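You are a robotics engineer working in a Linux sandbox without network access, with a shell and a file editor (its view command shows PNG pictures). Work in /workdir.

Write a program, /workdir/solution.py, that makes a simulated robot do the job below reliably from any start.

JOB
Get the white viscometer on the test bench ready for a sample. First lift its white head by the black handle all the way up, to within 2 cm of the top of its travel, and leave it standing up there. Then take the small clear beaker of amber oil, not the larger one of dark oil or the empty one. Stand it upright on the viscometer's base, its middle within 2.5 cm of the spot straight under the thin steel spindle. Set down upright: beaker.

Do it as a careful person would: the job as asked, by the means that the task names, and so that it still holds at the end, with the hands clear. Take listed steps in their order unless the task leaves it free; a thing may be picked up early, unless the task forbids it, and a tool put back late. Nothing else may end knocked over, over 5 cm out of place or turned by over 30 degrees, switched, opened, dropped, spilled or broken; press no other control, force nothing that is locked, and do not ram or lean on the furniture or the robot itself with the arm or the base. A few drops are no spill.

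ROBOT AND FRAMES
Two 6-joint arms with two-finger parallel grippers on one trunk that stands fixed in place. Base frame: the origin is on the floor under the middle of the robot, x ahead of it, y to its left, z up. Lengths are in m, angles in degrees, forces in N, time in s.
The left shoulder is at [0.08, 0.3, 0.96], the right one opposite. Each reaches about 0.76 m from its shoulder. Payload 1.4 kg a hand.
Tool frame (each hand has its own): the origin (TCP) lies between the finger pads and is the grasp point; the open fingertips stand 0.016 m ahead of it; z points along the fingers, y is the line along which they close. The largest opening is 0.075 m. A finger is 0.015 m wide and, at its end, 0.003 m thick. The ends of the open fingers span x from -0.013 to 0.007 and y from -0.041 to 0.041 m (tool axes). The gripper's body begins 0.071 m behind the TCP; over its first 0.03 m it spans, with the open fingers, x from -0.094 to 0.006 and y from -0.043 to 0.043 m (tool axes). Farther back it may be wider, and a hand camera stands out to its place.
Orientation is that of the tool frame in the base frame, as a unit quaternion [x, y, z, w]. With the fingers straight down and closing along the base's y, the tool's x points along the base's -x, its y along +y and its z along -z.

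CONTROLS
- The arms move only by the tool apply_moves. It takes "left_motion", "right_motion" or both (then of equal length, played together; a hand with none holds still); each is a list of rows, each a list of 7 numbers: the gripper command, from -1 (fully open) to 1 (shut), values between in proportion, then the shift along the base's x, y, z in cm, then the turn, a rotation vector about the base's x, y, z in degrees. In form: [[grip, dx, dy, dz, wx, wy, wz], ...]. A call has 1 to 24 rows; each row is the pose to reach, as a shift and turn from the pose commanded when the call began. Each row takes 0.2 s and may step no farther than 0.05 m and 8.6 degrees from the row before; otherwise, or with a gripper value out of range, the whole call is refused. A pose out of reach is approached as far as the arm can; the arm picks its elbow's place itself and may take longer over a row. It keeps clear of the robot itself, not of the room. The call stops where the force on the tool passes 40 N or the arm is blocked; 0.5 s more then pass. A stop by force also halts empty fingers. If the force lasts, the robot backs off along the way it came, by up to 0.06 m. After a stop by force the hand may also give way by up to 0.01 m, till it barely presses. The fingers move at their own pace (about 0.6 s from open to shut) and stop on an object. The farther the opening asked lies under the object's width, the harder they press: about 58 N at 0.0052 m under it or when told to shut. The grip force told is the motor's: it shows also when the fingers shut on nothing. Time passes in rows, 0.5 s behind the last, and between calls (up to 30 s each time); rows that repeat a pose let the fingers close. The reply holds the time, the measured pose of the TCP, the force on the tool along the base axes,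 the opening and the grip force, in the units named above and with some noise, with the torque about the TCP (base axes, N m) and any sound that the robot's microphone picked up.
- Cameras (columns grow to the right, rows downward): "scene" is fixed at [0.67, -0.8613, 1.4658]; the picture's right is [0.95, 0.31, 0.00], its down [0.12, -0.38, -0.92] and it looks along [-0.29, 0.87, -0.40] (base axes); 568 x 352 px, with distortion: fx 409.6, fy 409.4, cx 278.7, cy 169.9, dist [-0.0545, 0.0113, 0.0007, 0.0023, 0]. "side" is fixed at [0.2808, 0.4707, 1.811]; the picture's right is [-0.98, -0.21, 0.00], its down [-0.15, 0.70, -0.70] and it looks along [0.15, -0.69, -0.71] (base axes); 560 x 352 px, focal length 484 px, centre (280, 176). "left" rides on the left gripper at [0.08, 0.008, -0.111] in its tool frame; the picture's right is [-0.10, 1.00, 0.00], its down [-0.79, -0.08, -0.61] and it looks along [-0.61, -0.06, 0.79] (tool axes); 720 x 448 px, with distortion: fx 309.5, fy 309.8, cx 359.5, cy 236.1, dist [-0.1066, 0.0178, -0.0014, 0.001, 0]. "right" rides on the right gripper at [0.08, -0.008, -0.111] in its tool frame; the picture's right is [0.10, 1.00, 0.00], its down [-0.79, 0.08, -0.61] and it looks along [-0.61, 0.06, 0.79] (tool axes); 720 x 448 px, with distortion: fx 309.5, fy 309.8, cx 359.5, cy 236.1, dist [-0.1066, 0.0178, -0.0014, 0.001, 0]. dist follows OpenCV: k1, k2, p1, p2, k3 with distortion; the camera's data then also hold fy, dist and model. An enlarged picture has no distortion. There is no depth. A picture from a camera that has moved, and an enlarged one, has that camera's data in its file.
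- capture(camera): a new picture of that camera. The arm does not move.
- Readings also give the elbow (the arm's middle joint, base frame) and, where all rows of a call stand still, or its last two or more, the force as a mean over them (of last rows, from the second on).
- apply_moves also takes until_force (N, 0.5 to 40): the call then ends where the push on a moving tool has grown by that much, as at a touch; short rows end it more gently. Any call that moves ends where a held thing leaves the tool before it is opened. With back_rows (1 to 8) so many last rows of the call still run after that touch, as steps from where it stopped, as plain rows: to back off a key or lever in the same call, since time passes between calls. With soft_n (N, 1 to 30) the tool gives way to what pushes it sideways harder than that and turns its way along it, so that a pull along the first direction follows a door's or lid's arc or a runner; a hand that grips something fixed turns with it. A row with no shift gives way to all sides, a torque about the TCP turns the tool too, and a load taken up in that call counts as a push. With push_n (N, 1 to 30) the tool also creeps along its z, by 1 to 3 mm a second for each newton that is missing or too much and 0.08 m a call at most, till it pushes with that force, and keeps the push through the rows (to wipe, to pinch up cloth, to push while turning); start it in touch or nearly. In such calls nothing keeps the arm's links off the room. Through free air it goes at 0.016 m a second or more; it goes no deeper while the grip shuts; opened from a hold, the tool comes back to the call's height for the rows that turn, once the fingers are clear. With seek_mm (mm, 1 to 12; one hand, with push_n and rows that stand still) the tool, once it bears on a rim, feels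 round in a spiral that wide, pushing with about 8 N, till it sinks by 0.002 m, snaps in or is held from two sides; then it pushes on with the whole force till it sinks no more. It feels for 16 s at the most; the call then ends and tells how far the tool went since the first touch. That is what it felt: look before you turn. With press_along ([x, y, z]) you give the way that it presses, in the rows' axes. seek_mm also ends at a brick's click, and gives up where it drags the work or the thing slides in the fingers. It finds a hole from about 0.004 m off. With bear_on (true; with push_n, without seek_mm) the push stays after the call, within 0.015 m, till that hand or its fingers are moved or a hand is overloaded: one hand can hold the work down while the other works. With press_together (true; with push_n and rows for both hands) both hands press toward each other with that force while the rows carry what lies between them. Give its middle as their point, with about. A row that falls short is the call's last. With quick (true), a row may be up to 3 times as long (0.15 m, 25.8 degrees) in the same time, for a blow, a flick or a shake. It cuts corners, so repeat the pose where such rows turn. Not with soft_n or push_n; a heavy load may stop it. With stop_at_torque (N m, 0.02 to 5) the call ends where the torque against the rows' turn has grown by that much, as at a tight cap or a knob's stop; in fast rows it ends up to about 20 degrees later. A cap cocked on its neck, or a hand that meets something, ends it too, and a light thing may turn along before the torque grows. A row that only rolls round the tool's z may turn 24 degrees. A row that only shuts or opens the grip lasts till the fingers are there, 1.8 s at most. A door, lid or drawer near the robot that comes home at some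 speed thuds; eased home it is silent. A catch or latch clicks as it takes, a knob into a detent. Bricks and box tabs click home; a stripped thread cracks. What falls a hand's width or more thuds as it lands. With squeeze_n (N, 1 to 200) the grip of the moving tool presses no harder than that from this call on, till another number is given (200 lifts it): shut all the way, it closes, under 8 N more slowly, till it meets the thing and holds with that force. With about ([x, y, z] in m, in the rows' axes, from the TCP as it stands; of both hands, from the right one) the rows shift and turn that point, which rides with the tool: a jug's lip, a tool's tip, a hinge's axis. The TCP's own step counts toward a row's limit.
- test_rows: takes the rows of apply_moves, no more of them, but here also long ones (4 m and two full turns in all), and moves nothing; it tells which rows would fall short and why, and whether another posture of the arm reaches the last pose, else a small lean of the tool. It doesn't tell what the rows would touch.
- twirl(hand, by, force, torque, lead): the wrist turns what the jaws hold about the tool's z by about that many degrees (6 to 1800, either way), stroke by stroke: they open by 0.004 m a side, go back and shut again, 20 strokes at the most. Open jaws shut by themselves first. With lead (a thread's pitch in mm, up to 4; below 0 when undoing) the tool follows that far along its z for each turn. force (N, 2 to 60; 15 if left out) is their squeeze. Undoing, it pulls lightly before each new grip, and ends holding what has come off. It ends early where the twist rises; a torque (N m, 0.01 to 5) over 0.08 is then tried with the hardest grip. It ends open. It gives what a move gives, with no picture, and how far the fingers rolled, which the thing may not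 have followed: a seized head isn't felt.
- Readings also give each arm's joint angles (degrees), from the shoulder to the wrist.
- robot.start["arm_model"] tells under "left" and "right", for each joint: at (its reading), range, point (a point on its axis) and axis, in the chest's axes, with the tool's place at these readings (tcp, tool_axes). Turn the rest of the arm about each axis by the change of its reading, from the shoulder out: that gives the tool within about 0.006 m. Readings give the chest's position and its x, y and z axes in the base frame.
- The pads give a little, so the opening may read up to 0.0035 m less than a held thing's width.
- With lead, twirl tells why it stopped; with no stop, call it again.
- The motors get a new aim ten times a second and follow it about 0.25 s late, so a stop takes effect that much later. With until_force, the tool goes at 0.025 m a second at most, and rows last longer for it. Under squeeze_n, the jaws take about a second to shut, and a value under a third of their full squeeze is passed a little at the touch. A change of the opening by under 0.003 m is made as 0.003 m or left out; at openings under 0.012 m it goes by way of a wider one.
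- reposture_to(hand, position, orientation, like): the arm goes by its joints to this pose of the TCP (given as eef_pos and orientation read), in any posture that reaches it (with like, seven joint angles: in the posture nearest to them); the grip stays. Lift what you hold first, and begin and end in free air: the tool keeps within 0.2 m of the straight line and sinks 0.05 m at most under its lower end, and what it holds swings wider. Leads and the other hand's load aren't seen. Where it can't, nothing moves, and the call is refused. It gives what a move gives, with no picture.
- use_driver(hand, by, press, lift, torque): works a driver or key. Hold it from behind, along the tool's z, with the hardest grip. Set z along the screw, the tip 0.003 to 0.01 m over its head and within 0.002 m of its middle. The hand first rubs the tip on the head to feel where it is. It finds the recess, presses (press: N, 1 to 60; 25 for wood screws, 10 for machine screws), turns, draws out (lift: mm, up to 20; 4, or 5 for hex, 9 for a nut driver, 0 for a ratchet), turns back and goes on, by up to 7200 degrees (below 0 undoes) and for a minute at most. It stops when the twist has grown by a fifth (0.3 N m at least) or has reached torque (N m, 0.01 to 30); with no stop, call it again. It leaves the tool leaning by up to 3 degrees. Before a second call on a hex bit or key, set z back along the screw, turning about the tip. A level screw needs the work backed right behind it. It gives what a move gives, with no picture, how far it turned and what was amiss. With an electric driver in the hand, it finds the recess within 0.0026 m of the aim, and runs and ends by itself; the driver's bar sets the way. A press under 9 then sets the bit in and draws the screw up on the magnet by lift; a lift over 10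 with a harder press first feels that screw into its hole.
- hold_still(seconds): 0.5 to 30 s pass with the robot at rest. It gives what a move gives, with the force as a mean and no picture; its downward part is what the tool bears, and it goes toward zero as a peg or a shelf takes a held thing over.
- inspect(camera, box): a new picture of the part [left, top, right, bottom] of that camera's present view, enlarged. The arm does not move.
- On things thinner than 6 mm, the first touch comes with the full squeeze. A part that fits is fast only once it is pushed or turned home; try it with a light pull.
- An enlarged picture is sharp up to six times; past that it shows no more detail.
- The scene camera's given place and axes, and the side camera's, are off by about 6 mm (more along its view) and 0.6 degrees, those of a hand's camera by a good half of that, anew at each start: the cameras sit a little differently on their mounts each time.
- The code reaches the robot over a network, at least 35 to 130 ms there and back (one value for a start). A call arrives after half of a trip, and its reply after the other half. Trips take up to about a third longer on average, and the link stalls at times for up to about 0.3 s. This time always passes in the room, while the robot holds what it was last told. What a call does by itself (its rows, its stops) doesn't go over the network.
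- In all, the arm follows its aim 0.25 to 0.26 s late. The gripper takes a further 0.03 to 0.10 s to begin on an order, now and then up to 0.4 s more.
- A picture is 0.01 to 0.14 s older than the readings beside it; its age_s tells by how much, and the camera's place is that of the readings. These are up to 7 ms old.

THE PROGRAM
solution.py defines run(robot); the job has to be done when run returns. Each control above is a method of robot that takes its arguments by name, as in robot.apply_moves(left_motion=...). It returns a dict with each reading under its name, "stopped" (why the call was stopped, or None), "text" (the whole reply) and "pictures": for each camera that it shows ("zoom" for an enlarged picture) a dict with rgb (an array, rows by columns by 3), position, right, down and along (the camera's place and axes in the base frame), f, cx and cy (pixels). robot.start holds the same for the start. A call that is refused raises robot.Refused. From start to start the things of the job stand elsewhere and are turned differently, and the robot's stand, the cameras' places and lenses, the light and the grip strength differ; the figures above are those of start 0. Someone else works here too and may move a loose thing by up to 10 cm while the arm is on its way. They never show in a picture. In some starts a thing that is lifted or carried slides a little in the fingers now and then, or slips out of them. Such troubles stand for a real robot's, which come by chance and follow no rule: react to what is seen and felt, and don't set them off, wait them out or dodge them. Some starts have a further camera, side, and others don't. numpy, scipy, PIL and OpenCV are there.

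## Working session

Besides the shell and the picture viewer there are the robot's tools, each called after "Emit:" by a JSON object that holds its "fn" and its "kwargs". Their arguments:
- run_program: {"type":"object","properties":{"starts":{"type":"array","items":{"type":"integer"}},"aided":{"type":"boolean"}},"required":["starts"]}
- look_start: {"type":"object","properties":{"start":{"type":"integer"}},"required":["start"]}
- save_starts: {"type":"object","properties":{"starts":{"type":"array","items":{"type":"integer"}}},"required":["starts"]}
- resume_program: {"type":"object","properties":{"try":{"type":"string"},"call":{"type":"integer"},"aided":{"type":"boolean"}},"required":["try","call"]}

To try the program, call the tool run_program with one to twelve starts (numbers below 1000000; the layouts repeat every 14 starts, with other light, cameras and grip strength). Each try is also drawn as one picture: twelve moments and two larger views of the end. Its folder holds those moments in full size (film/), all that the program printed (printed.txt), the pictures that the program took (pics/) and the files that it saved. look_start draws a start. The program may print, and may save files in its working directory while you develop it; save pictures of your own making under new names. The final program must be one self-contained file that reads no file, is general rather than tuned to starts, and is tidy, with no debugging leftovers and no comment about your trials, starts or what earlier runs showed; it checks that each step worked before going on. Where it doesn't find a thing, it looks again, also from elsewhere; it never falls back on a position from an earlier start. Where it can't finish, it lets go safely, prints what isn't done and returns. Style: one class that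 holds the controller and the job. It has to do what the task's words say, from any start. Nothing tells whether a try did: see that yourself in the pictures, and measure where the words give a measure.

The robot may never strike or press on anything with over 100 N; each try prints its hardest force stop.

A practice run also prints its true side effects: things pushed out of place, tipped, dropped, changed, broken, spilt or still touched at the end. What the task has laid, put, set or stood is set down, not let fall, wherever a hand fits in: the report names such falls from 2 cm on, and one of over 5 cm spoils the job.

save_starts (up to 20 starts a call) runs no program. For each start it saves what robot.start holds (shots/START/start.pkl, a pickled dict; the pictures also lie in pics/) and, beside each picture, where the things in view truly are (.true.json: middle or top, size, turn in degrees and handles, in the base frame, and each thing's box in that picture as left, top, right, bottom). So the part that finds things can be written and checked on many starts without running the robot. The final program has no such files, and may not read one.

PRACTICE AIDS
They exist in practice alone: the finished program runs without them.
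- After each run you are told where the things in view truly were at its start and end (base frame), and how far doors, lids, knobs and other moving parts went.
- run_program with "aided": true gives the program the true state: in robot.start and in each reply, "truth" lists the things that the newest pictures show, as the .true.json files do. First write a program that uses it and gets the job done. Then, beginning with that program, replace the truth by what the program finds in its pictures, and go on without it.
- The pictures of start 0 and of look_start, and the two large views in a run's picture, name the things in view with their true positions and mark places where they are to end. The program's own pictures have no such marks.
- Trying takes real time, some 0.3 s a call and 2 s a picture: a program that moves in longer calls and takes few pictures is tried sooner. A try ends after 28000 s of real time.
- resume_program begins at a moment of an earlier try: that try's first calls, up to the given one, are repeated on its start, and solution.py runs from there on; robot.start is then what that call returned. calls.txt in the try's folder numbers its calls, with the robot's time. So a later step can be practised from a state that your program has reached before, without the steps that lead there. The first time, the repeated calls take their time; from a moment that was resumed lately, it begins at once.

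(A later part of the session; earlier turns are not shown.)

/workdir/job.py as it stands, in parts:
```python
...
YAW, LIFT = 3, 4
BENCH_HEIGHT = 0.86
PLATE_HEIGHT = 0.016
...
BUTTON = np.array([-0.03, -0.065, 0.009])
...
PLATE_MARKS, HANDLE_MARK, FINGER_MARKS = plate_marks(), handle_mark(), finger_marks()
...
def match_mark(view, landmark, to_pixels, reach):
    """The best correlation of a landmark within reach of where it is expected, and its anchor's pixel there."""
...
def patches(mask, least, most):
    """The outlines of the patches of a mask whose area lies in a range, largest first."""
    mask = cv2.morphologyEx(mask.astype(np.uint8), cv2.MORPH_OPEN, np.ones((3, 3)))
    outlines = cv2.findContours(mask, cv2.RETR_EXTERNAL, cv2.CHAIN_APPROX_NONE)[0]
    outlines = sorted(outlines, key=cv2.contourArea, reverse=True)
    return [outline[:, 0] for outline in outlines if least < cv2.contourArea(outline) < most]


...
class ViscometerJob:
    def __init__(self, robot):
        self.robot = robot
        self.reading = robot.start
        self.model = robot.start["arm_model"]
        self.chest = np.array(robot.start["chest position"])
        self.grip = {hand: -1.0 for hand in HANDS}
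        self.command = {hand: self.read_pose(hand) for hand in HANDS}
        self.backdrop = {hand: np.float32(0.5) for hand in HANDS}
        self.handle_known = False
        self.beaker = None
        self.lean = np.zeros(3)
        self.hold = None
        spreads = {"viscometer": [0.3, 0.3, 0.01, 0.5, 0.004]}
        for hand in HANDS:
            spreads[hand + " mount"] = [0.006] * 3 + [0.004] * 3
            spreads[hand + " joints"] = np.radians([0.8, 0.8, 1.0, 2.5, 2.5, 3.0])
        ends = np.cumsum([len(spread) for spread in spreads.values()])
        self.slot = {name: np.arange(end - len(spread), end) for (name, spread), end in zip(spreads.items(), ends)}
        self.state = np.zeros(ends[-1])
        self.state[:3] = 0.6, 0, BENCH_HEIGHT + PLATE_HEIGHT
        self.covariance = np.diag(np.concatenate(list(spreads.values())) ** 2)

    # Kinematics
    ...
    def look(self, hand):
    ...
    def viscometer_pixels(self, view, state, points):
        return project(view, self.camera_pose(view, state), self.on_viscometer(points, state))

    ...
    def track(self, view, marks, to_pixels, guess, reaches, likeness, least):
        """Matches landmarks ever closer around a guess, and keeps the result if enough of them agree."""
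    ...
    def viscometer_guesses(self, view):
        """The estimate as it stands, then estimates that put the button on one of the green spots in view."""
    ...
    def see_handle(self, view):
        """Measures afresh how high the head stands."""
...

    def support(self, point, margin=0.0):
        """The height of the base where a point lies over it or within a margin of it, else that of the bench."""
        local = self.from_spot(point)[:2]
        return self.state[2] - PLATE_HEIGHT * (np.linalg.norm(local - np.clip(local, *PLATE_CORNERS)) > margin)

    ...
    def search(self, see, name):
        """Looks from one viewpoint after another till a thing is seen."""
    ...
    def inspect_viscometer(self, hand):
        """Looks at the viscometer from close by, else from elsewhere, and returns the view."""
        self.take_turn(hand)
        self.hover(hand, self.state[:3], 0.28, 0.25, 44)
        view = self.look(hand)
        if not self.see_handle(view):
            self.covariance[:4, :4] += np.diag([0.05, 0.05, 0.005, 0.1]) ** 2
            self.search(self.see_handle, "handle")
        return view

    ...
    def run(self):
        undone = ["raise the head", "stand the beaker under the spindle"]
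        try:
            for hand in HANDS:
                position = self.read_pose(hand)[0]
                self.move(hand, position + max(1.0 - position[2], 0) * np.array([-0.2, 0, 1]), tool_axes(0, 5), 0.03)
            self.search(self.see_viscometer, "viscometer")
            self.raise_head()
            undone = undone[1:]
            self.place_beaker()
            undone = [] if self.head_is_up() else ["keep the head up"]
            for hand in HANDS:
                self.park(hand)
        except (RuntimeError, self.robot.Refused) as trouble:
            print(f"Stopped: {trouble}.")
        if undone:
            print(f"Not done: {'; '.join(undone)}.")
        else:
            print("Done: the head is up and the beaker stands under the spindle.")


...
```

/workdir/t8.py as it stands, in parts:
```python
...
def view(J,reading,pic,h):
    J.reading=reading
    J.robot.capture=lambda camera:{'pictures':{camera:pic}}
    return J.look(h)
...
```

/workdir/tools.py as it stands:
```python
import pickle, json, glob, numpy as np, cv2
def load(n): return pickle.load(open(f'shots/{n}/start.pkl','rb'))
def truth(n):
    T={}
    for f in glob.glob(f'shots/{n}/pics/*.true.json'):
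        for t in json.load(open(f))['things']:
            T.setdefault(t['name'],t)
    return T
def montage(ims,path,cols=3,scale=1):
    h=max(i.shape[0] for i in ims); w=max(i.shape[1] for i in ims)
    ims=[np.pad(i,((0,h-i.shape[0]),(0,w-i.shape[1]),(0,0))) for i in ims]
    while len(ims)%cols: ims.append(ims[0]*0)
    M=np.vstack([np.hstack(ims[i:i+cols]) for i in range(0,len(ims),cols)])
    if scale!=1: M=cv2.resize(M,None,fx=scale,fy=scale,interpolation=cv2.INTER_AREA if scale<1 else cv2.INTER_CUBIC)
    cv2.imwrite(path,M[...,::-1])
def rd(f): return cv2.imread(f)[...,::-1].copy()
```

View /workdir/runs/020_start2013/film.png

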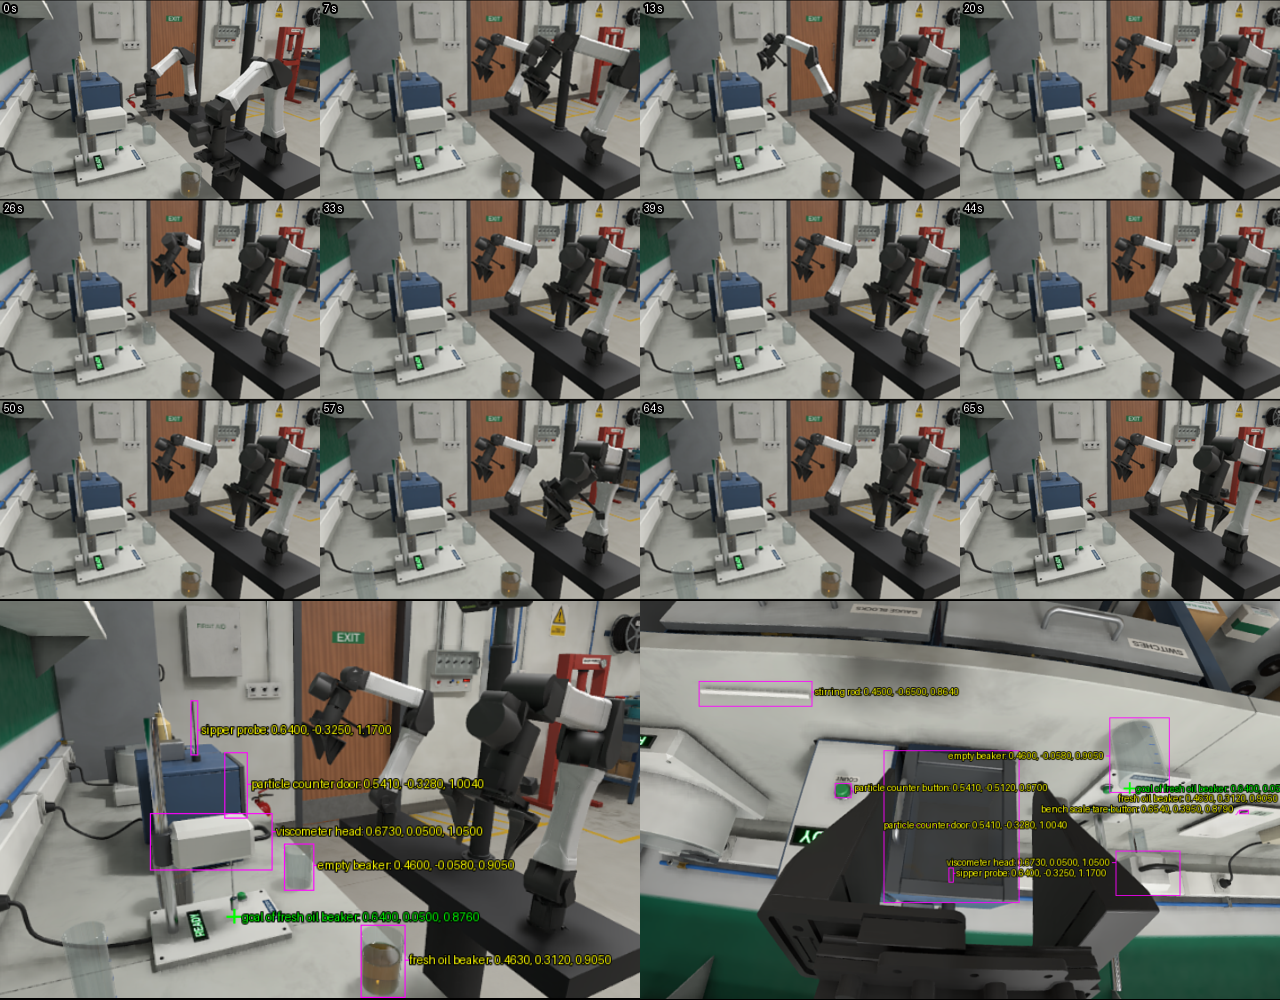

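```bash
cd /workdir && sed -n 322,490p solution.py; ls runs/020_start2013 runs/020_start2013/pics; cat runs/020_start2013/calls.txt | cut -c1-160
```

```text
        if self.reading["stopped"]:
            self.command[hand] = self.read_pose(hand)
            raise RuntimeError(self.reading["stopped"])
        position, axes = self.command[hand]
        self.command[hand] = position + steps[-1][0], turn(steps[-1][1]) @ axes

    def shift(self, hand, offset, rotation=np.zeros(3), step=0.03):
        """Shifts and turns the commanded pose, easing in and out, and slower where a joint has far to go."""
        position, axes = self.read_pose(hand)
        swing = self.solve_arm(hand, position + offset, turn(rotation) @ axes).angles - self.read_angles(hand)
        length = max(np.linalg.norm(offset), 0.35 * np.linalg.norm(rotation), 0.25 * np.abs(swing[:3]).max())
        count = int(length / step) + 1
        shares = (1 - np.cos(np.linspace(0, np.pi, count + 1))) / 2
        for first in range(0, count, 24):
            self.play(hand, [(offset * part, rotation * part) for part in shares[first + 1:first + 25] - shares[first]])

    def move(self, hand, position, axes, tolerance=0.012, step=0.03):
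        """Goes to a true pose, and corrects for what the soft joints fall short by."""
        position, axes = self.pose_to_read(hand, position, axes)
        for gain in (1, 0.8, 0.8, 0.8):
            at, facing = self.read_pose(hand)
            offset, rotation = position - at, turn_between(facing, axes)
            if np.linalg.norm(offset) < tolerance and np.linalg.norm(rotation) < 5 * tolerance:
                break
            self.shift(hand, offset * gain, rotation * gain, step)

    def stroke(self, hand, heights, loads):
        """Moves straight up or down, the command leading each joint by as much as the load bends it."""
        start, axes = self.read_pose(hand)
        arms = [self.solve_arm(hand, start + height * UP, axes) for height in heights]
        poses = [self.chain(hand, arm.angles + arm.jacobian[5] * load / STIFFNESS) for arm, load in zip(arms, loads)]
        self.play(hand, [(pose[0] - poses[0][0], turn_between(poses[0][1], pose[1])) for pose in poses[1:]])
        return self.read_pose(hand)[0][2] - start[2]

    def set_grip(self, hand, width, **options):
        self.grip[hand] = float(1 - 2 * width / OPENING)
        self.play(hand, np.zeros((2, 2, 3)), **options)

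    def width(self, hand):
        return self.reading[hand + "_gripper_width"]

    def park(self, hand):
        self.move(hand, np.array([0.26, SIDE[hand] * 0.33, 1.10]), tool_axes(0, 30), 0.03)

    def take_turn(self, hand):
        """Gets the other hand out of the way."""
        self.park(HANDS[1 - HANDS.index(hand)])

    def hover(self, hand, point, before, height, tilt):
        """Goes to where the hand's camera looks down on a point from before it."""
        azimuth = self.bearing(hand, point)
        position = self.root(hand) + heading(azimuth) * np.clip(self.distance(hand, point) - before, 0.2, 0.5)
        position[2] = self.state[2] + height
        self.move(hand, position, tool_axes(azimuth, tilt))

    def let_go(self, hand):
        """Sets down what is held, opens the hand, and draws it back along the fingers and up."""
        if self.hold is not None and self.width(hand) > BEAKER_RADIUS:
            with suppress(RuntimeError):
                self.set_down(hand)
        self.hold = None
        with suppress(RuntimeError):
            self.set_grip(hand, OPENING)
        with suppress(RuntimeError):
            position, axes = self.true_pose(hand)
            self.shift(hand, -np.clip(self.distance(hand, position) - 0.25, 0.05, 0.10) * axes[:, 2], step=0.0125)
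        position, axes = self.true_pose(hand)
        if position[2] < self.state[2] + 0.13:
            self.shift(hand, (self.state[2] + 0.14 - position[2]) * UP - 0.02 * axes[:, 2])

    # Sight

    def look(self, hand):
        view = make_view(self.robot.capture(camera=hand)["pictures"][hand])
        view.hand, view.tool, view.jacobian = hand, self.read_pose(hand), self.read_jacobian(hand)
        joints = self.slot[hand + " joints"]
        self.covariance[joints, joints] += np.radians([0.1, 0.1, 0.15, 0.3, 0.3, 0.3]) ** 2
        if hand in self.backdrop and self.width(hand) > OPENING - 0.001:
            self.see_fingers(view)
        return view

    def mounted_pose(self, view, state):
        mount = state[self.slot[view.hand + " mount"]]
        return view.position + view.axes @ mount[3:], view.axes @ turn(mount[:3])

    def camera_pose(self, view, state):
        position, axes = self.mounted_pose(view, state)
        error = view.jacobian @ state[self.slot[view.hand + " joints"]]
        rotation = turn(error[:3])
        return view.tool[0] + error[3:] + rotation @ (position - view.tool[0]), rotation @ axes

    def on_viscometer(self, points, state=None):
        """Points of the viscometer in the base frame; those of its head ride up with it."""
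        state = self.state if state is None else state
        points = np.asarray(points)
        return points @ turn(state[YAW] * UP).T + state[:3] + (points[..., 2:] > 0.1) * state[LIFT] * UP

    def from_spot(self, point):
        return (point - self.state[:3]) @ turn(self.state[YAW] * UP)

    def viscometer_pixels(self, view, state, points):
        return project(view, self.camera_pose(view, state), self.on_viscometer(points, state))

    def finger_pixels(self, view, state, points):
        return project(view, self.mounted_pose(view, state), points @ view.tool[1].T + view.tool[0])

    def fit_state(self, to_pixels, points, pixels, guess):
        """The estimate that best agrees both with what is known so far and with the points seen at these pixels."""
        root = np.linalg.cholesky(self.covariance)

        def misfit(scaled):
            miss = (to_pixels(self.state + root @ scaled, points) - pixels).ravel() / 0.8
            return np.r_[miss / (1 + (miss / 2) ** 2) ** 0.25, scaled]

        fit = least_squares(misfit, np.linalg.solve(root, guess - self.state), max_nfev=25, xtol=1e-4, ftol=1e-4)
        state = self.state + root @ fit.x
        return SimpleNamespace(state=state, covariance=root @ np.linalg.inv(fit.jac.T @ fit.jac) @ root.T,
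                               surprise=np.linalg.norm(fit.x),
                               hits=np.sum(np.linalg.norm(to_pixels(state, points) - pixels, axis=1) < 2))

    def track(self, view, marks, to_pixels, guess, reaches, likeness, least):
        """Matches landmarks ever closer around a guess, and keeps the result if enough of them agree."""
        for reach in reaches:
            matches = [(m.anchor, *match_mark(view, m, partial(to_pixels, guess), reach)) for m in marks]
            found = [(anchor, pixel) for anchor, score, pixel in matches if score > likeness]
            if len(found) < min(least, 3):
                return False
            fit = self.fit_state(to_pixels, *map(np.array, zip(*found)), guess)
            guess = fit.state
        if fit.hits < least or fit.surprise > 5:
            return False
        self.state, self.covariance = fit.state, fit.covariance
        return True

    def see_fingers(self, view):
        """Finds how the camera sits, from the fingertips: they alone stay dark in picture after picture."""
        self.backdrop[view.hand] = np.maximum(self.backdrop[view.hand], np.minimum(view.maps["light"], 0.75))
        view.maps["fingers"] = -self.backdrop[view.hand]
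        if self.track(view, FINGER_MARKS, partial(self.finger_pixels, view), self.state, (24, 6), 0.93, 2):
            del self.backdrop[view.hand]

    def viscometer_guesses(self, view):
        """The estimate as it stands, then estimates that put the button on one of the green spots in view."""
        yield self.state
        for outline in patches(view.maps["green"] > 0.12, 8, 2500)[:12]:
            fit = self.fit_state(partial(self.viscometer_pixels, view), BUTTON[None], outline.mean(axis=0), self.state)
            for yaw in np.radians([0, 14, -14, 28, -28, 42, -42]):
                if fit.hits and fit.surprise < 4 and yaw ** 2 <= 4 * self.covariance[YAW, YAW]:
                    guess = fit.state.copy()
                    guess[YAW] = self.state[YAW] + yaw
                    guess[:3] += self.on_viscometer(BUTTON, fit.state) - self.on_viscometer(BUTTON, guess)
                    yield guess

    def see_viscometer(self, view):
        marks = PLATE_MARKS + [HANDLE_MARK] * self.handle_known
        return any(self.track(view, marks, partial(self.viscometer_pixels, view), guess, (10, 5, 3), 0.7, 5)
                   for guess in self.viscometer_guesses(view))

    def see_handle(self, view):
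        """Measures afresh how high the head stands."""
        self.handle_known = False
        if not self.see_viscometer(view):
            return False
        to_pixels = partial(self.viscometer_pixels, view)
        guesses = np.tile(self.state, (25, 1))
        guesses[:, LIFT] = np.linspace(-0.008, TRAVEL + 0.008, 25)
        scores = [match_mark(view, HANDLE_MARK, partial(to_pixels, guess), 6)[0] for guess in guesses]
        if max(scores) > 0.8:
            self.state = guesses[np.argmax(scores)]
runs/020_start2013:
calls.txt
film
film.png
pics
printed.txt
solution.py

runs/020_start2013/pics:
000_left.json
000_left.png
000_right.json
000_right.png
000_scene.json
000_scene.png
000_side.json
000_side.png
006_left.json
006_left.png
010_right.json
010_right.png
012_right.json
012_right.png
016_left.json
016_left.png
020_right.json
020_right.png
023_left.json
023_left.png
027_right.json
027_right.png
030_left.json
030_left.png
034_right.json
034_right.png
038_left.json
038_left.png
042_right.json
042_right.png
046_left.json
046_left.png
049_right.json
049_right.png
053_left.json
053_left.png
1 1.4 s apply_moves
2 2.7 s apply_moves
3 4.5 s apply_moves
4 6.8 s apply_moves
5 6.9 s capture
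6 9.5 s apply_moves
7 12.6 s apply_moves
8 12.7 s capture
9 16.9 s apply_moves
10 17.0 s capture
11 19.6 s apply_moves
12 21.6 s apply_moves
13 21.6 s capture
14 24.0 s apply_moves
15 26.2 s apply_moves
16 26.2 s capture
17 28.9 s apply_moves
18 30.9 s apply_moves
19 30.9 s capture
20 33.4 s apply_moves
21 34.5 s apply_moves
22 34.6 s capture
23 35.8 s apply_moves
24 37.0 s apply_moves
25 37.0 s capture
26 38.5 s apply_moves
27 41.3 s apply_moves
28 41.3 s capture
29 44.3 s apply_moves
30 47.1 s apply_moves
31 47.1 s capture
32 50.0 s apply_moves
33 52.2 s apply_moves
34 52.2 s capture
35 55.0 s apply_moves
36 57.3 s apply_moves
37 57.3 s capture
38 60.1 s apply_moves
39 61.7 s apply_moves
40 61.7 s capture
41 63.5 s apply_moves
42 65.1 s apply_moves
43 65.2 s capture
```

```bash
cd /workdir && ls; for f in dbg.py none.py rp.py t19.py lg.py sm.sh; do echo "=== $f"; cat $f; done
```

```text
ba0.py
ba1.py
ctl.py
dbg.py
exp1.py
exp2.py
force1.py
job.py
job_v0.py
job_v1.py
lg.py
model3.py
none.py
pics
rec.py
rp.py
runs
shots
sm.sh
solution.py
start0
t1.py
t10.py
t11.py
t12.py
t13.py
t14.py
t15.py
t16.py
t17.py
t18.py
t19.py
t2.py
t20.py
t21.py
t22.py
t3.py
t4.py
t5.py
t6.py
t7.py
t8.py
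t9.py
tools.py
vis.py
=== dbg.py


import pickle, time
class Rec:
    def __init__(s,r): s.r=r;s.start=r.start;s.Refused=r.Refused;s.log=[('start',{},r.start)];s.truth={};s.note(r.start);s.J=None
    def note(s,o):
        for t in o.get('truth') or []: s.truth[t['name']]=t
    def __getattr__(s,k):
        f=getattr(s.r,k)
        def g(**kw):
            o=f(**kw);s.log.append((k,dict(kw,state=s.J.state.copy(),cov=s.J.covariance.copy() if k=='capture' else None,caller=CALLER[-1:]),o));s.note(o)
            if o.get('stopped') or 'out of reach' in o.get('text',''): P('  !',o['stopped'],[l[:150] for l in o['text'].split('\n') if 'reach' in l])
            return o
        return g
CALLER=[];LINES=[];REC=None
def P(*a): LINES.append(' '.join(map(str,(len(REC.log)-1,)+a)))
def mm(x): return np.round(np.asarray(x)*1000).astype(int).tolist()
def run(robot):
    global REC
    R=REC=Rec(robot);J=R.J=ViscometerJob(R)
    def wrap(name,after):
        f=getattr(J,name)
        def g(*a,**k):
            t=time.process_time();CALLER.append(name)
            try: r=f(*a,**k)
            except Exception as e: P(name,'EXC',repr(e)[:150]);raise
            finally: CALLER.pop()
            P(name,r if isinstance(r,(bool,np.bool_)) else '',after(r,*a),'%.1fs'%(time.process_time()-t));return r
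        setattr(J,name,g)
    def vis(r,v):
        e=mm(J.state[:3]-R.truth['viscometer pad']['top']) if 'viscometer pad' in R.truth else mm(J.state[:3])
        return v.hand,e,'yaw %.1f lift %.0f'%(np.degrees(J.state[3]),J.state[4]*1000),np.degrees(J.state[J.slot[v.hand+' joints']]).round(1).tolist()
    def bk(r,v,*a):
        if J.beaker is None: return
        e=J.beaker
        if 'fresh oil beaker' in R.truth: e=e-(np.array(R.truth['fresh oil beaker']['centre'])-[0,0,.045])
        p,A=J.true_pose(v.hand);az=np.arctan2(A[1,2],A[0,2])
        return v.hand,mm(e),'rel',mm((J.beaker-p)@turn(az*UP)),'tilt %.1f'%np.degrees(np.arccos(-A[2,2])),'w',J.width(v.hand),'lean %.0f'%np.degrees(np.linalg.norm(J.lean))
    wrap('see_viscometer',vis);wrap('see_handle',vis);wrap('see_beaker',bk)
    wrap('see_fingers',lambda r,v:(v.hand,v.hand not in J.backdrop,mm(J.state[J.slot[v.hand+' mount']])))
    wrap('stroke',lambda r,h,hs,ls:(mm(hs[-1]),mm(r),J.reading[h+'_force'],J.width(h)))
    wrap('placing',lambda r,h,g:r and (mm(r[0]-g),np.degrees(r[1]).round(1)))
    for n in('pick_up','stand_up','carry','let_go','lift_head','set_down'): wrap(n,lambda r,*a:a)
    TEST(J,R)
    try: J.run()
    finally:
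        pickle.dump(R.log,open('log.pkl','wb'));open('trace.txt','w').write('\n'.join(LINES)+'\n')
=== none.py
def TEST(J,R): pass
=== rp.py
"""replay helper: yields (run, index, J, view, truth, kw) for each capture, with the logged state"""
import pickle,numpy as np,cv2
from tools import *
from job import *
import job
class R: pass
def views(run,sel=None):
    L=pickle.load(open(f'runs/{run}/log.pkl','rb'));r=R();r.start=L[0][2];J=ViscometerJob(r);rd_=r.start
    caps=[i for i,e in enumerate(L) if e[0]=='capture']
    for i,(k,kw,o) in enumerate(L):
        if k=='apply_moves': rd_=o
        if k=='capture' and (sel is None or i in sel):
            J.reading=rd_;J.backdrop={};r.capture=lambda camera:o
            J.state=kw['state'].copy();J.covariance=kw['cov'].copy()
            v=J.look(kw['camera']);v.rgb=o['pictures'][kw['camera']]['rgb']
            v.after=L[i+1][1]['state'] if i+1<len(L) else J.state
            yield i,J,v,{t['name']:t for t in o.get('truth') or []},kw
def crop(src,px,size=300,polys=(),k=.8):
    c=px.mean(0);Z=size/2/(np.ptp(px,axis=0).max()*k);M=np.array([[Z,0,size/2-Z*c[0]],[0,Z,size/2-Z*c[1]]])
    x=cv2.warpAffine(src,M,(size,size),flags=cv2.INTER_CUBIC)
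    for p,col,hull in polys:
        q=((p@M[:,:2].T+M[:,2])*16).astype(np.int32);cv2.polylines(x,[cv2.convexHull(q) if hull else q],True,col,1,cv2.LINE_AA,shift=4)
    return x
def grey(m,top): return np.repeat((np.clip(m/top*.8+.2,0,1)*255).astype(np.uint8)[...,None],3,2)
=== t19.py
import sys,pickle,numpy as np
L=pickle.load(open(f'runs/{sys.argv[1]}/log.pkl','rb'))
for i,(k,kw,o) in enumerate(L):
    if i>=int(sys.argv[2]) and k=='apply_moves':
        h='left' if 'left_motion' in kw else 'right';m=kw[h+'_motion']
        t={t['name']:t for t in o.get('truth') or []};b=t.get('fresh oil beaker')
        print(i,h[0],len(m),np.round(m[-1],1).tolist(),np.round(o[h+'_eef_pos'],3).tolist(),'elb',o[h+'_joint angles'][3],b and b['centre'],o[h+'_gripper_width'],kw['caller'])
=== lg.py
import pickle,sys,numpy as np
from tools import *
def loadlog(r): return pickle.load(open(f'runs/{r}/log.pkl','rb'))
if __name__=='__main__':
    L=loadlog(sys.argv[1])
    if sys.argv[2]=='m':
        for i in range(int(sys.argv[3]),int(sys.argv[4])):
            k,kw,o=L[i]
            if k=='apply_moves':
                h='left' if 'left_motion' in kw else 'right';m=kw[h+'_motion']
                print(i,h[0],len(m),[round(x,2) for x in m[-1]],o[h+'_eef_pos'],o[h+'_joint angles'],o[h+'_force'],o[h+'_gripper_width'])
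    else:
        ims=[]
        for i in map(int,sys.argv[3:]):
            k,kw,o=L[i];im=o['pictures'][kw['camera']]['rgb'].copy();cv2.putText(im,f"{i} {kw['camera']}",(5,20),0,.7,(255,0,0),2);ims.append(im)
        montage(ims,'pics/m.png',3 if len(ims)>4 else 2,.75 if len(ims)>4 else 1)
=== sm.sh
#!/bin/bash
for d in runs/$1_start*; do echo "== $d"; grep -E "False \('(left|right)', \[|see_beaker False|EXC|HELPED|  ! " $d/trace.txt | cut -c1-${2:-150}; grep -E "see_fingers.*True" $d/trace.txt | cut -c1-40 | tr '\n' ' '; grep stroke $d/trace.txt | sed -E 's/^([0-9]+) stroke  \((-?[0-9]+), (-?[0-9]+),.*/\1:\2>\3/' | tr '\n' ' '; echo; done
```

```bash
cd /workdir && python3 -c "
from tools import *
import cv2
ims=[]
for n in ['006_left','010_right','012_right','016_left']:
    im=cv2.imread(f'runs/020_start2013/pics/{n}.png')[...,::-1].copy();cv2.putText(im,n,(5,20),0,.7,(255,0,0),2);ims.append(im)
montage(ims,'pics/m.png',2,1)
"; cat job.py dbg.py none.py > solution.py
```

```text
(no output)
```

View /workdir/pics/m.png

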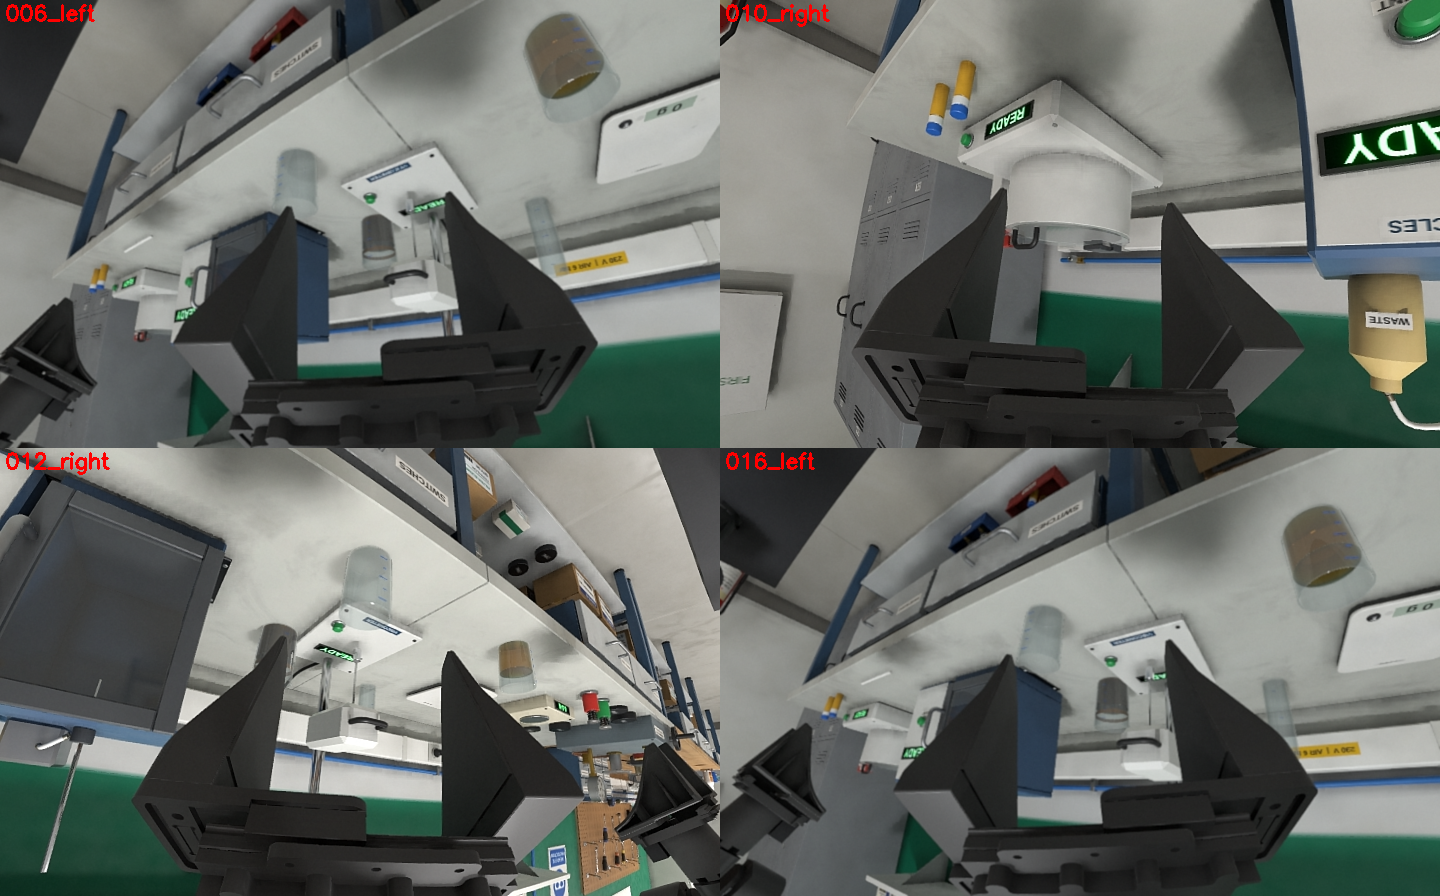

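Emit:
{"fn": "run_program", "kwargs": {"starts": [2013], "aided": false}}

```text
start 2013: the program ran to its end; ended at 144 s after 113 calls; force stops 0; side effects: none; picture: runs/021_start2013/film.png
truly, at the start (base frame, m): viscometer head middle [0.673, 0.05, 1.05], slid to 0.105 (shut 0.0, open 0.105); fresh oil beaker middle [0.463, 0.312, 0.905], turned -112.0 degrees; viscometer pad top [0.64, 0.05, 0.876], turned 90.0 degrees; particle counter door middle [0.541, -0.328, 1.004], turned to 0.0 degrees (shut 0.0, open 110.0); empty beaker middle [0.46, -0.058, 0.905], turned -90.0 degrees; aluminium test block middle [0.518, -0.507, 0.676], turned -85.0 degrees; switches drawer middle [0.58, -0.155, 0.682], slid to 0.0 (shut 0.0, open 0.384); stirring rod middle [0.45, -0.65, 0.864], turned -90.0 degrees; viscometer button middle [0.61, -0.015, 0.884], slid to -0.0 (shut 0.0, open 0.005); viscometer spindle middle [0.64, 0.05, 0.919], turned to 0.0 degrees (shut 0.0, open 360.0); sipper probe middle [0.64, -0.325, 1.17], slid to 0.0 (shut 0.0, open 0.155); spring cartridge middle [0.46, 0.72, 0.887], turned -90.0 degrees; red cartridge plunger middle [0.46, 0.72, 0.931], slid to -0.0 (shut 0.0, open 0.026)
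truly, at the end (base frame, m): viscometer head middle [0.673, 0.05, 1.155], slid to 0.0 (shut 0.0, open 0.105); fresh oil beaker middle [0.642, 0.048, 0.921], turned -114.0 degrees; viscometer pad top [0.64, 0.05, 0.876], turned 90.0 degrees; particle counter door middle [0.541, -0.328, 1.004], turned to 0.0 degrees (shut 0.0, open 110.0); particle counter button middle [0.541, -0.512, 0.97], slid to -0.0 (shut 0.0, open 0.005); sipper probe middle [0.64, -0.325, 1.17], slid to 0.0 (shut 0.0, open 0.155); empty beaker middle [0.46, -0.058, 0.905], turned -90.0 degrees; stirring rod middle [0.45, -0.65, 0.864], turned -90.0 degrees; bench scale tare button middle [0.654, 0.395, 0.879], slid to -0.0 (shut 0.0, open 0.002)
truly, parts that move: viscometer head slides from 0 (shut) to 105 (open) mm: 105 at the start, 0 to 105 on the way, 0 at the end; particle counter door turns from 0 (shut) to 110 (open) degrees: 0 at the start, 0 to 0 on the way, 0 at the end; switches drawer slides from 0 (shut) to 384 (open) mm: 0 at the start, 0 to 0 on the way, 0 at the end; viscometer button slides from 0 (shut) to 5 (open) mm: -0 at the start, -0 to -0 on the way, -0 at the end; viscometer spindle turns from 0 (shut) to 360 (open) degrees: 0 at the start, 0 to 0 on the way, 0 at the end; sipper probe slides from 0 (shut) to 155 (open) mm: 0 at the start, 0 to 0 on the way, 0 at the end; red cartridge plunger slides from 0 (shut) to 26 (open) mm: -0 at the start, -0 to -0 on the way, -0 at the end; particle counter button slides from 0 (shut) to 5 (open) mm: -0 at the start, -0 to -0 on the way, -0 at the end
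Letting go to try again: stopped in row 6 (left hand): the held thing left the tool; the commanded pose is now the measured one.
Letting go to try again: the beaker has slid down in the fingers.
Done: the head is up and the beaker stands under the spindle.
```

```bash
cd /workdir && cp job.py solution.py && head -12 runs/021_start2013/trace.txt | cut -c1-200; cat runs/020_start2013/pics/006_left.json; echo; cat runs/021_start2013/pics/006_left.json; echo
cat > t23.py <<'E'
import pickle,json,numpy as np,cv2,sys
from job import *
import job
L=pickle.load(open('runs/021_start2013/log.pkl','rb'))
class R: pass
r=R();r.start=L[0][2];J=ViscometerJob(r);J.reading=L[4][2]
pic=dict(L[5][2]['pictures']['left']);js=json.load(open('runs/020_start2013/pics/006_left.json'))
for k in('position','right','down','along'): pic[k]=js[k]
pic['rgb']=cv2.imread('runs/020_start2013/pics/006_left.png')[...,::-1].copy()
r.capture=lambda camera:{'pictures':{'left':pic}}
v=J.look('left');print('fingers',J.backdrop.keys())
ft=J.fit_state
s0,c0=J.state.copy(),J.covariance.copy()
for g in list(J.viscometer_guesses(v)):
    J.state,J.covariance=s0.copy(),c0.copy()
    ok=J.track(v,PLATE_MARKS,partial(J.viscometer_pixels,v),g,(10,5,3),.7,5)
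    print(g[:4].round(3),ok,J.state[:4].round(3) if ok else '')
    if ok:
        print('   ',[round(float(match_mark(v,m,partial(J.viscometer_pixels,v,J.state),3)[0]),2) for m in PLATE_MARKS], J.viscometer_pixels(v,J.state,np.array([m.anchor for m in PLATE_MARKS])).round().tolist())
E
python3 t23.py
```

```text
5 see_fingers  ('left', False, [0, 0, 0, 0, 0, 0]) 0.0s
5 see_viscometer True ('left', [634, 48, 877], 'yaw -0.7 lift -0', [0.0, 0.3, 0.5, 3.2, 0.2, -0.2]) 0.8s
7 see_fingers  ('left', False, [1, 0, 0, 0, 0, 0]) 0.0s
7 see_viscometer True ('left', [638, 61, 878], 'yaw 1.0 lift -0', [0.0, 0.3, 0.5, 3.2, 1.1, 0.7]) 0.1s
7 see_handle True ('left', [639, 63, 878], 'yaw 1.0 lift -1', [0.0, 0.3, 0.5, 3.2, 1.3, 0.7]) 0.2s
9 see_fingers  ('left', False, [1, 0, 0, 0, 0, 0]) 0.0s
9 see_viscometer True ('left', [632, 54, 881], 'yaw 0.2 lift 0', [-0.0, -0.3, -0.1, 4.2, 0.4, -0.1]) 0.1s
13 see_viscometer True ('left', [632, 53, 882], 'yaw 0.1 lift 0', [-0.0, -0.1, -0.2, 4.1, 0.1, -0.0]) 0.1s
16 stroke  (103, 105, [-0.2, -0.1, 0.7], 0.0088) 0.0s
16 lift_head  ('left', 17) 0.4s
18 let_go  ('left',) 0.0s
20 see_fingers  ('left', True, [6, -1, -1, -4, -2, -2]) 0.0s
{"position": [0.1722, 0.2415, 1.1655], "right": [0.5635, 0.825, 0.0431], "down": [0.2322, -0.2082, 0.9501], "along": [0.7929, -0.5254, -0.3088], "f": 309.5, "cx": 359.5, "cy": 236.1, "fy": 309.8, "dist": [-0.1066, 0.0178, -0.0014, 0.001, 0], "model": "radial", "age_s": 0.048}
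{"position": [0.1725, 0.2414, 1.1657], "right": [0.5636, 0.825, 0.0419], "down": [0.2327, -0.2072, 0.9502], "along": [0.7927, -0.5258, -0.3087], "f": 309.5, "cx": 359.5, "cy": 236.1, "fy": 309.8, "dist": [-0.1066, 0.0178, -0.0014, 0.001, 0], "model": "radial", "age_s": 0.025}
fingers dict_keys(['left', 'right'])
[0.6   0.    0.876 0.   ] False 
[0.823 0.086 0.876 0.   ] False 
[0.806 0.091 0.876 0.244] False 
[ 0.838  0.076  0.876 -0.244] False 
[0.789 0.092 0.876 0.489] False 
[ 0.85   0.064  0.876 -0.489] False 
[0.772 0.089 0.876 0.733] False 
[ 0.859  0.049  0.876 -0.733] False 
[ 0.535 -0.764  0.879  0.   ] False 
[ 0.518 -0.758  0.879  0.244] False 
[ 0.549 -0.773  0.879 -0.244] True [ 0.641 -0.921  0.876 -0.169]
    [0.0, 0.0, 0.0, 0.8, 0.77, 0.84, 0.44, 0.77, 0.72] [[133.0, 279.0], [143.0, 267.0], [200.0, 273.0], [136.0, 270.0], [178.0, 273.0], [118.0, 277.0], [175.0, 282.0], [125.0, 274.0], [163.0, 278.0]]
[ 0.501 -0.757  0.879  0.489] False 
[ 0.562 -0.785  0.879 -0.489] False 
[ 0.483 -0.76   0.879  0.733] False 
[ 0.57  -0.8    0.879 -0.733] False 
[ 0.719 -0.005  0.876  0.   ] True [ 0.634  0.048  0.877 -0.011]
    [0.98, 0.96, 0.55, 0.97, 0.0, 0.87, 0.72, 0.95, 0.83] [[370.0, 200.0], [432.0, 155.0], [471.0, 208.0], [407.0, 165.0], [446.0, 199.0], [349.0, 187.0], [405.0, 227.0], [370.0, 179.0], [403.0, 212.0]]
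[0.703 0.    0.876 0.244] True [ 0.634  0.048  0.876 -0.011]
    [0.98, 0.96, 0.49, 0.97, 0.0, 0.88, 0.72, 0.95, 0.84] [[370.0, 200.0], [432.0, 155.0], [471.0, 208.0], [407.0, 165.0], [446.0, 199.0], [349.0, 188.0], [405.0, 227.0], [370.0, 179.0], [403.0, 212.0]]
[ 0.734 -0.014  0.876 -0.244] True [ 0.634  0.048  0.876 -0.011]
    [0.98, 0.95, 0.47, 0.97, 0.0, 0.88, 0.72, 0.95, 0.84] [[370.0, 200.0], [432.0, 155.0], [471.0, 208.0], [407.0, 165.0], [446.0, 199.0], [349.0, 188.0], [405.0, 227.0], [370.0, 179.0], [403.0, 212.0]]
[0.685 0.001 0.876 0.489] False 
[ 0.746 -0.027  0.876 -0.489] False 
[ 0.668 -0.002  0.876  0.733] False 
[ 0.755 -0.042  0.876 -0.733] False 
[ 0.684 -0.679  0.879  0.   ] False 
[ 0.668 -0.674  0.879  0.244] False 
[ 0.699 -0.688  0.879 -0.244] False 
[ 0.65  -0.673  0.879  0.489] False 
[ 0.711 -0.701  0.879 -0.489] False 
[ 0.633 -0.676  0.879  0.733] False 
[ 0.72  -0.716  0.879 -0.733] False 
[ 0.509 -0.802  0.879  0.   ] False 
[ 0.492 -0.797  0.879  0.244] False 
[ 0.523 -0.811  0.879 -0.244] False 
[ 0.475 -0.795  0.879  0.489] False 
[ 0.536 -0.824  0.879 -0.489] False 
[ 0.457 -0.799  0.879  0.733] False 
[ 0.544 -0.839  0.879 -0.733] False 
```

```bash
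cd /workdir && cp job.py job_v2.py && python3 - <<'E'
s=open('job.py').read()
def rep(a,b):
    global s
    assert s.count(a)==1,a
    s=s.replace(a,b)
rep('''        spreads = {"viscometer": [0.3, 0.3, 0.01, 0.5, 0.004]}
''','''        spreads = {"viscometer": [0.3, 0.3, 0.01, 0.5, 0.01]}
''')
rep('''        self.state = np.zeros(ends[-1])
        self.state[:3] = 0.6, 0, BENCH_HEIGHT + PLATE_HEIGHT
        self.covariance = np.diag(np.concatenate(list(spreads.values())) ** 2)
''','''        self.prior = np.r_[0.6, 0, BENCH_HEIGHT + PLATE_HEIGHT, np.zeros(ends[-1] - 3)]
        self.spread = np.concatenate(list(spreads.values()))
        self.state, self.covariance = self.prior.copy(), np.diag(self.spread ** 2)
''')
rep('''    def fit_state(self, to_pixels''','''    def forget(self, slots):
        """Puts parts of the estimate back to what is known without a picture."""
        self.state[slots] = self.prior[slots]
        self.covariance[slots], self.covariance[:, slots] = 0, 0
        self.covariance[slots, slots] = self.spread[slots] ** 2

    def fit_state(self, to_pixels''')
rep('''        """The estimate as it stands, then estimates that put the button on one of the green spots in view."""
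        yield self.state
        for outline in patches(view.maps["green"] > 0.12, 8, 2500)[:12]:
            fit = self.fit_state(partial(self.viscometer_pixels, view), BUTTON[None], outline.mean(axis=0), self.state)
''','''        """The estimate as it stands, then estimates that put the button on a green spot in view, likeliest first."""
        yield self.state
        fits = [self.fit_state(partial(self.viscometer_pixels, view), BUTTON[None], outline.mean(axis=0), self.state)
                for outline in patches(view.maps["green"] > 0.12, 8, 2500)[:12]]
        for fit in sorted(fits, key=lambda fit: fit.surprise):
''')
rep('''            self.state = guesses[np.argmax(scores)]
            self.covariance[LIFT], self.covariance[:, LIFT] = 0, 0
            self.covariance[LIFT, LIFT] = 0.01 ** 2
''','''            self.forget([LIFT])
            self.state = guesses[np.argmax(scores)]
''')
rep('''    def support(self, point''','''    def find_viscometer(self, view):
        """Looks for the base with the handle over it anywhere in view, whatever was made of earlier sightings."""
        self.forget(np.concatenate([self.slot[name] for name in ("viscometer", "left joints", "right joints")]))
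        return self.see_handle(view)

    def support(self, point''')
rep('''            self.covariance[:4, :4] += np.diag([0.05, 0.05, 0.005, 0.1]) ** 2
            self.search(self.see_handle, "handle")
''','''            self.search(self.find_viscometer, "viscometer")
''')
rep('''            self.search(self.see_viscometer, "viscometer")
''','''            self.search(self.find_viscometer, "viscometer")
''')
open('job.py','w').write(s)
E
diff job_v2.py job.py; ls shots | tr '\n' ' '; ls runs | tr '\n' ' '; cat start0/pics/000_left.json; nproc
```

```text
239c239
<         spreads = {"viscometer": [0.3, 0.3, 0.01, 0.5, 0.004]}
---
>         spreads = {"viscometer": [0.3, 0.3, 0.01, 0.5, 0.01]}
245,247c245,247
<         self.state = np.zeros(ends[-1])
<         self.state[:3] = 0.6, 0, BENCH_HEIGHT + PLATE_HEIGHT
<         self.covariance = np.diag(np.concatenate(list(spreads.values())) ** 2)
---
>         self.prior = np.r_[0.6, 0, BENCH_HEIGHT + PLATE_HEIGHT, np.zeros(ends[-1] - 3)]
>         self.spread = np.concatenate(list(spreads.values()))
>         self.state, self.covariance = self.prior.copy(), np.diag(self.spread ** 2)
427a428,433
>     def forget(self, slots):
>         """Puts parts of the estimate back to what is known without a picture."""
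>         self.state[slots] = self.prior[slots]
>         self.covariance[slots], self.covariance[:, slots] = 0, 0
>         self.covariance[slots, slots] = self.spread[slots] ** 2
> 
464c470
<         """The estimate as it stands, then estimates that put the button on one of the green spots in view."""
---
>         """The estimate as it stands, then estimates that put the button on a green spot in view, likeliest first."""
466,467c472,474
<         for outline in patches(view.maps["green"] > 0.12, 8, 2500)[:12]:
<             fit = self.fit_state(partial(self.viscometer_pixels, view), BUTTON[None], outline.mean(axis=0), self.state)
---
>         fits = [self.fit_state(partial(self.viscometer_pixels, view), BUTTON[None], outline.mean(axis=0), self.state)
>                 for outline in patches(view.maps["green"] > 0.12, 8, 2500)[:12]]
>         for fit in sorted(fits, key=lambda fit: fit.surprise):
489a497
>             self.forget([LIFT])
491,492d498
<             self.covariance[LIFT], self.covariance[:, LIFT] = 0, 0
<             self.covariance[LIFT, LIFT] = 0.01 ** 2
495a502,506
>     def find_viscometer(self, view):
>         """Looks for the base with the handle over it anywhere in view, whatever was made of earlier sightings."""
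>         self.forget(np.concatenate([self.slot[name] for name in ("viscometer", "left joints", "right joints")]))
>         return self.see_handle(view)
> 
557,558c568
<             self.covariance[:4, :4] += np.diag([0.05, 0.05, 0.005, 0.1]) ** 2
<             self.search(self.see_handle, "handle")
---
>             self.search(self.find_viscometer, "viscometer")
743c753
<             self.search(self.see_viscometer, "viscometer")
---
>             self.search(self.find_viscometer, "viscometer")
0 1 10 11 12 13 2 3 4 5 6 7 8 9 002_start13 002_start3 003_start3 004_start3 005_start3 006_start3 007_start3 008_start3 009_start3 010_start3 010_start4 011_start0 011_start1 011_start11 011_start12 011_start5 011_start9 012_start1 012_start4 012_start9 013_start100 013_start101 013_start102 013_start103 013_start104 013_start105 013_start106 013_start107 013_start108 013_start109 014_start108 015_start108 016_start108 017_start110 017_start112 017_start116 018_start111 018_start112 018_start113 018_start114 019_start2000 019_start2001 019_start2002 019_start2003 019_start2004 019_start2005 019_start2006 019_start2007 019_start2008 019_start2009 019_start2010 019_start2011 020_start2012 020_start2013 020_start3001 020_start3002 020_start3003 020_start3004 020_start3005 020_start3006 020_start3007 020_start3008 020_start3009 020_start3010 021_start2013 {"position": [0.2246, 0.309, 1.1451], "right": [0.0971, 0.9952, -0.0077], "down": [0.785, -0.0718, 0.6153], "along": [0.6119, -0.0658, -0.7882], "f": 309.5, "cx": 359.5, "cy": 236.1, "fy": 309.8, "dist": [-0.1066, 0.0178, -0.0014, 0.001, 0], "model": "radial", "age_s": 0.029}2
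```

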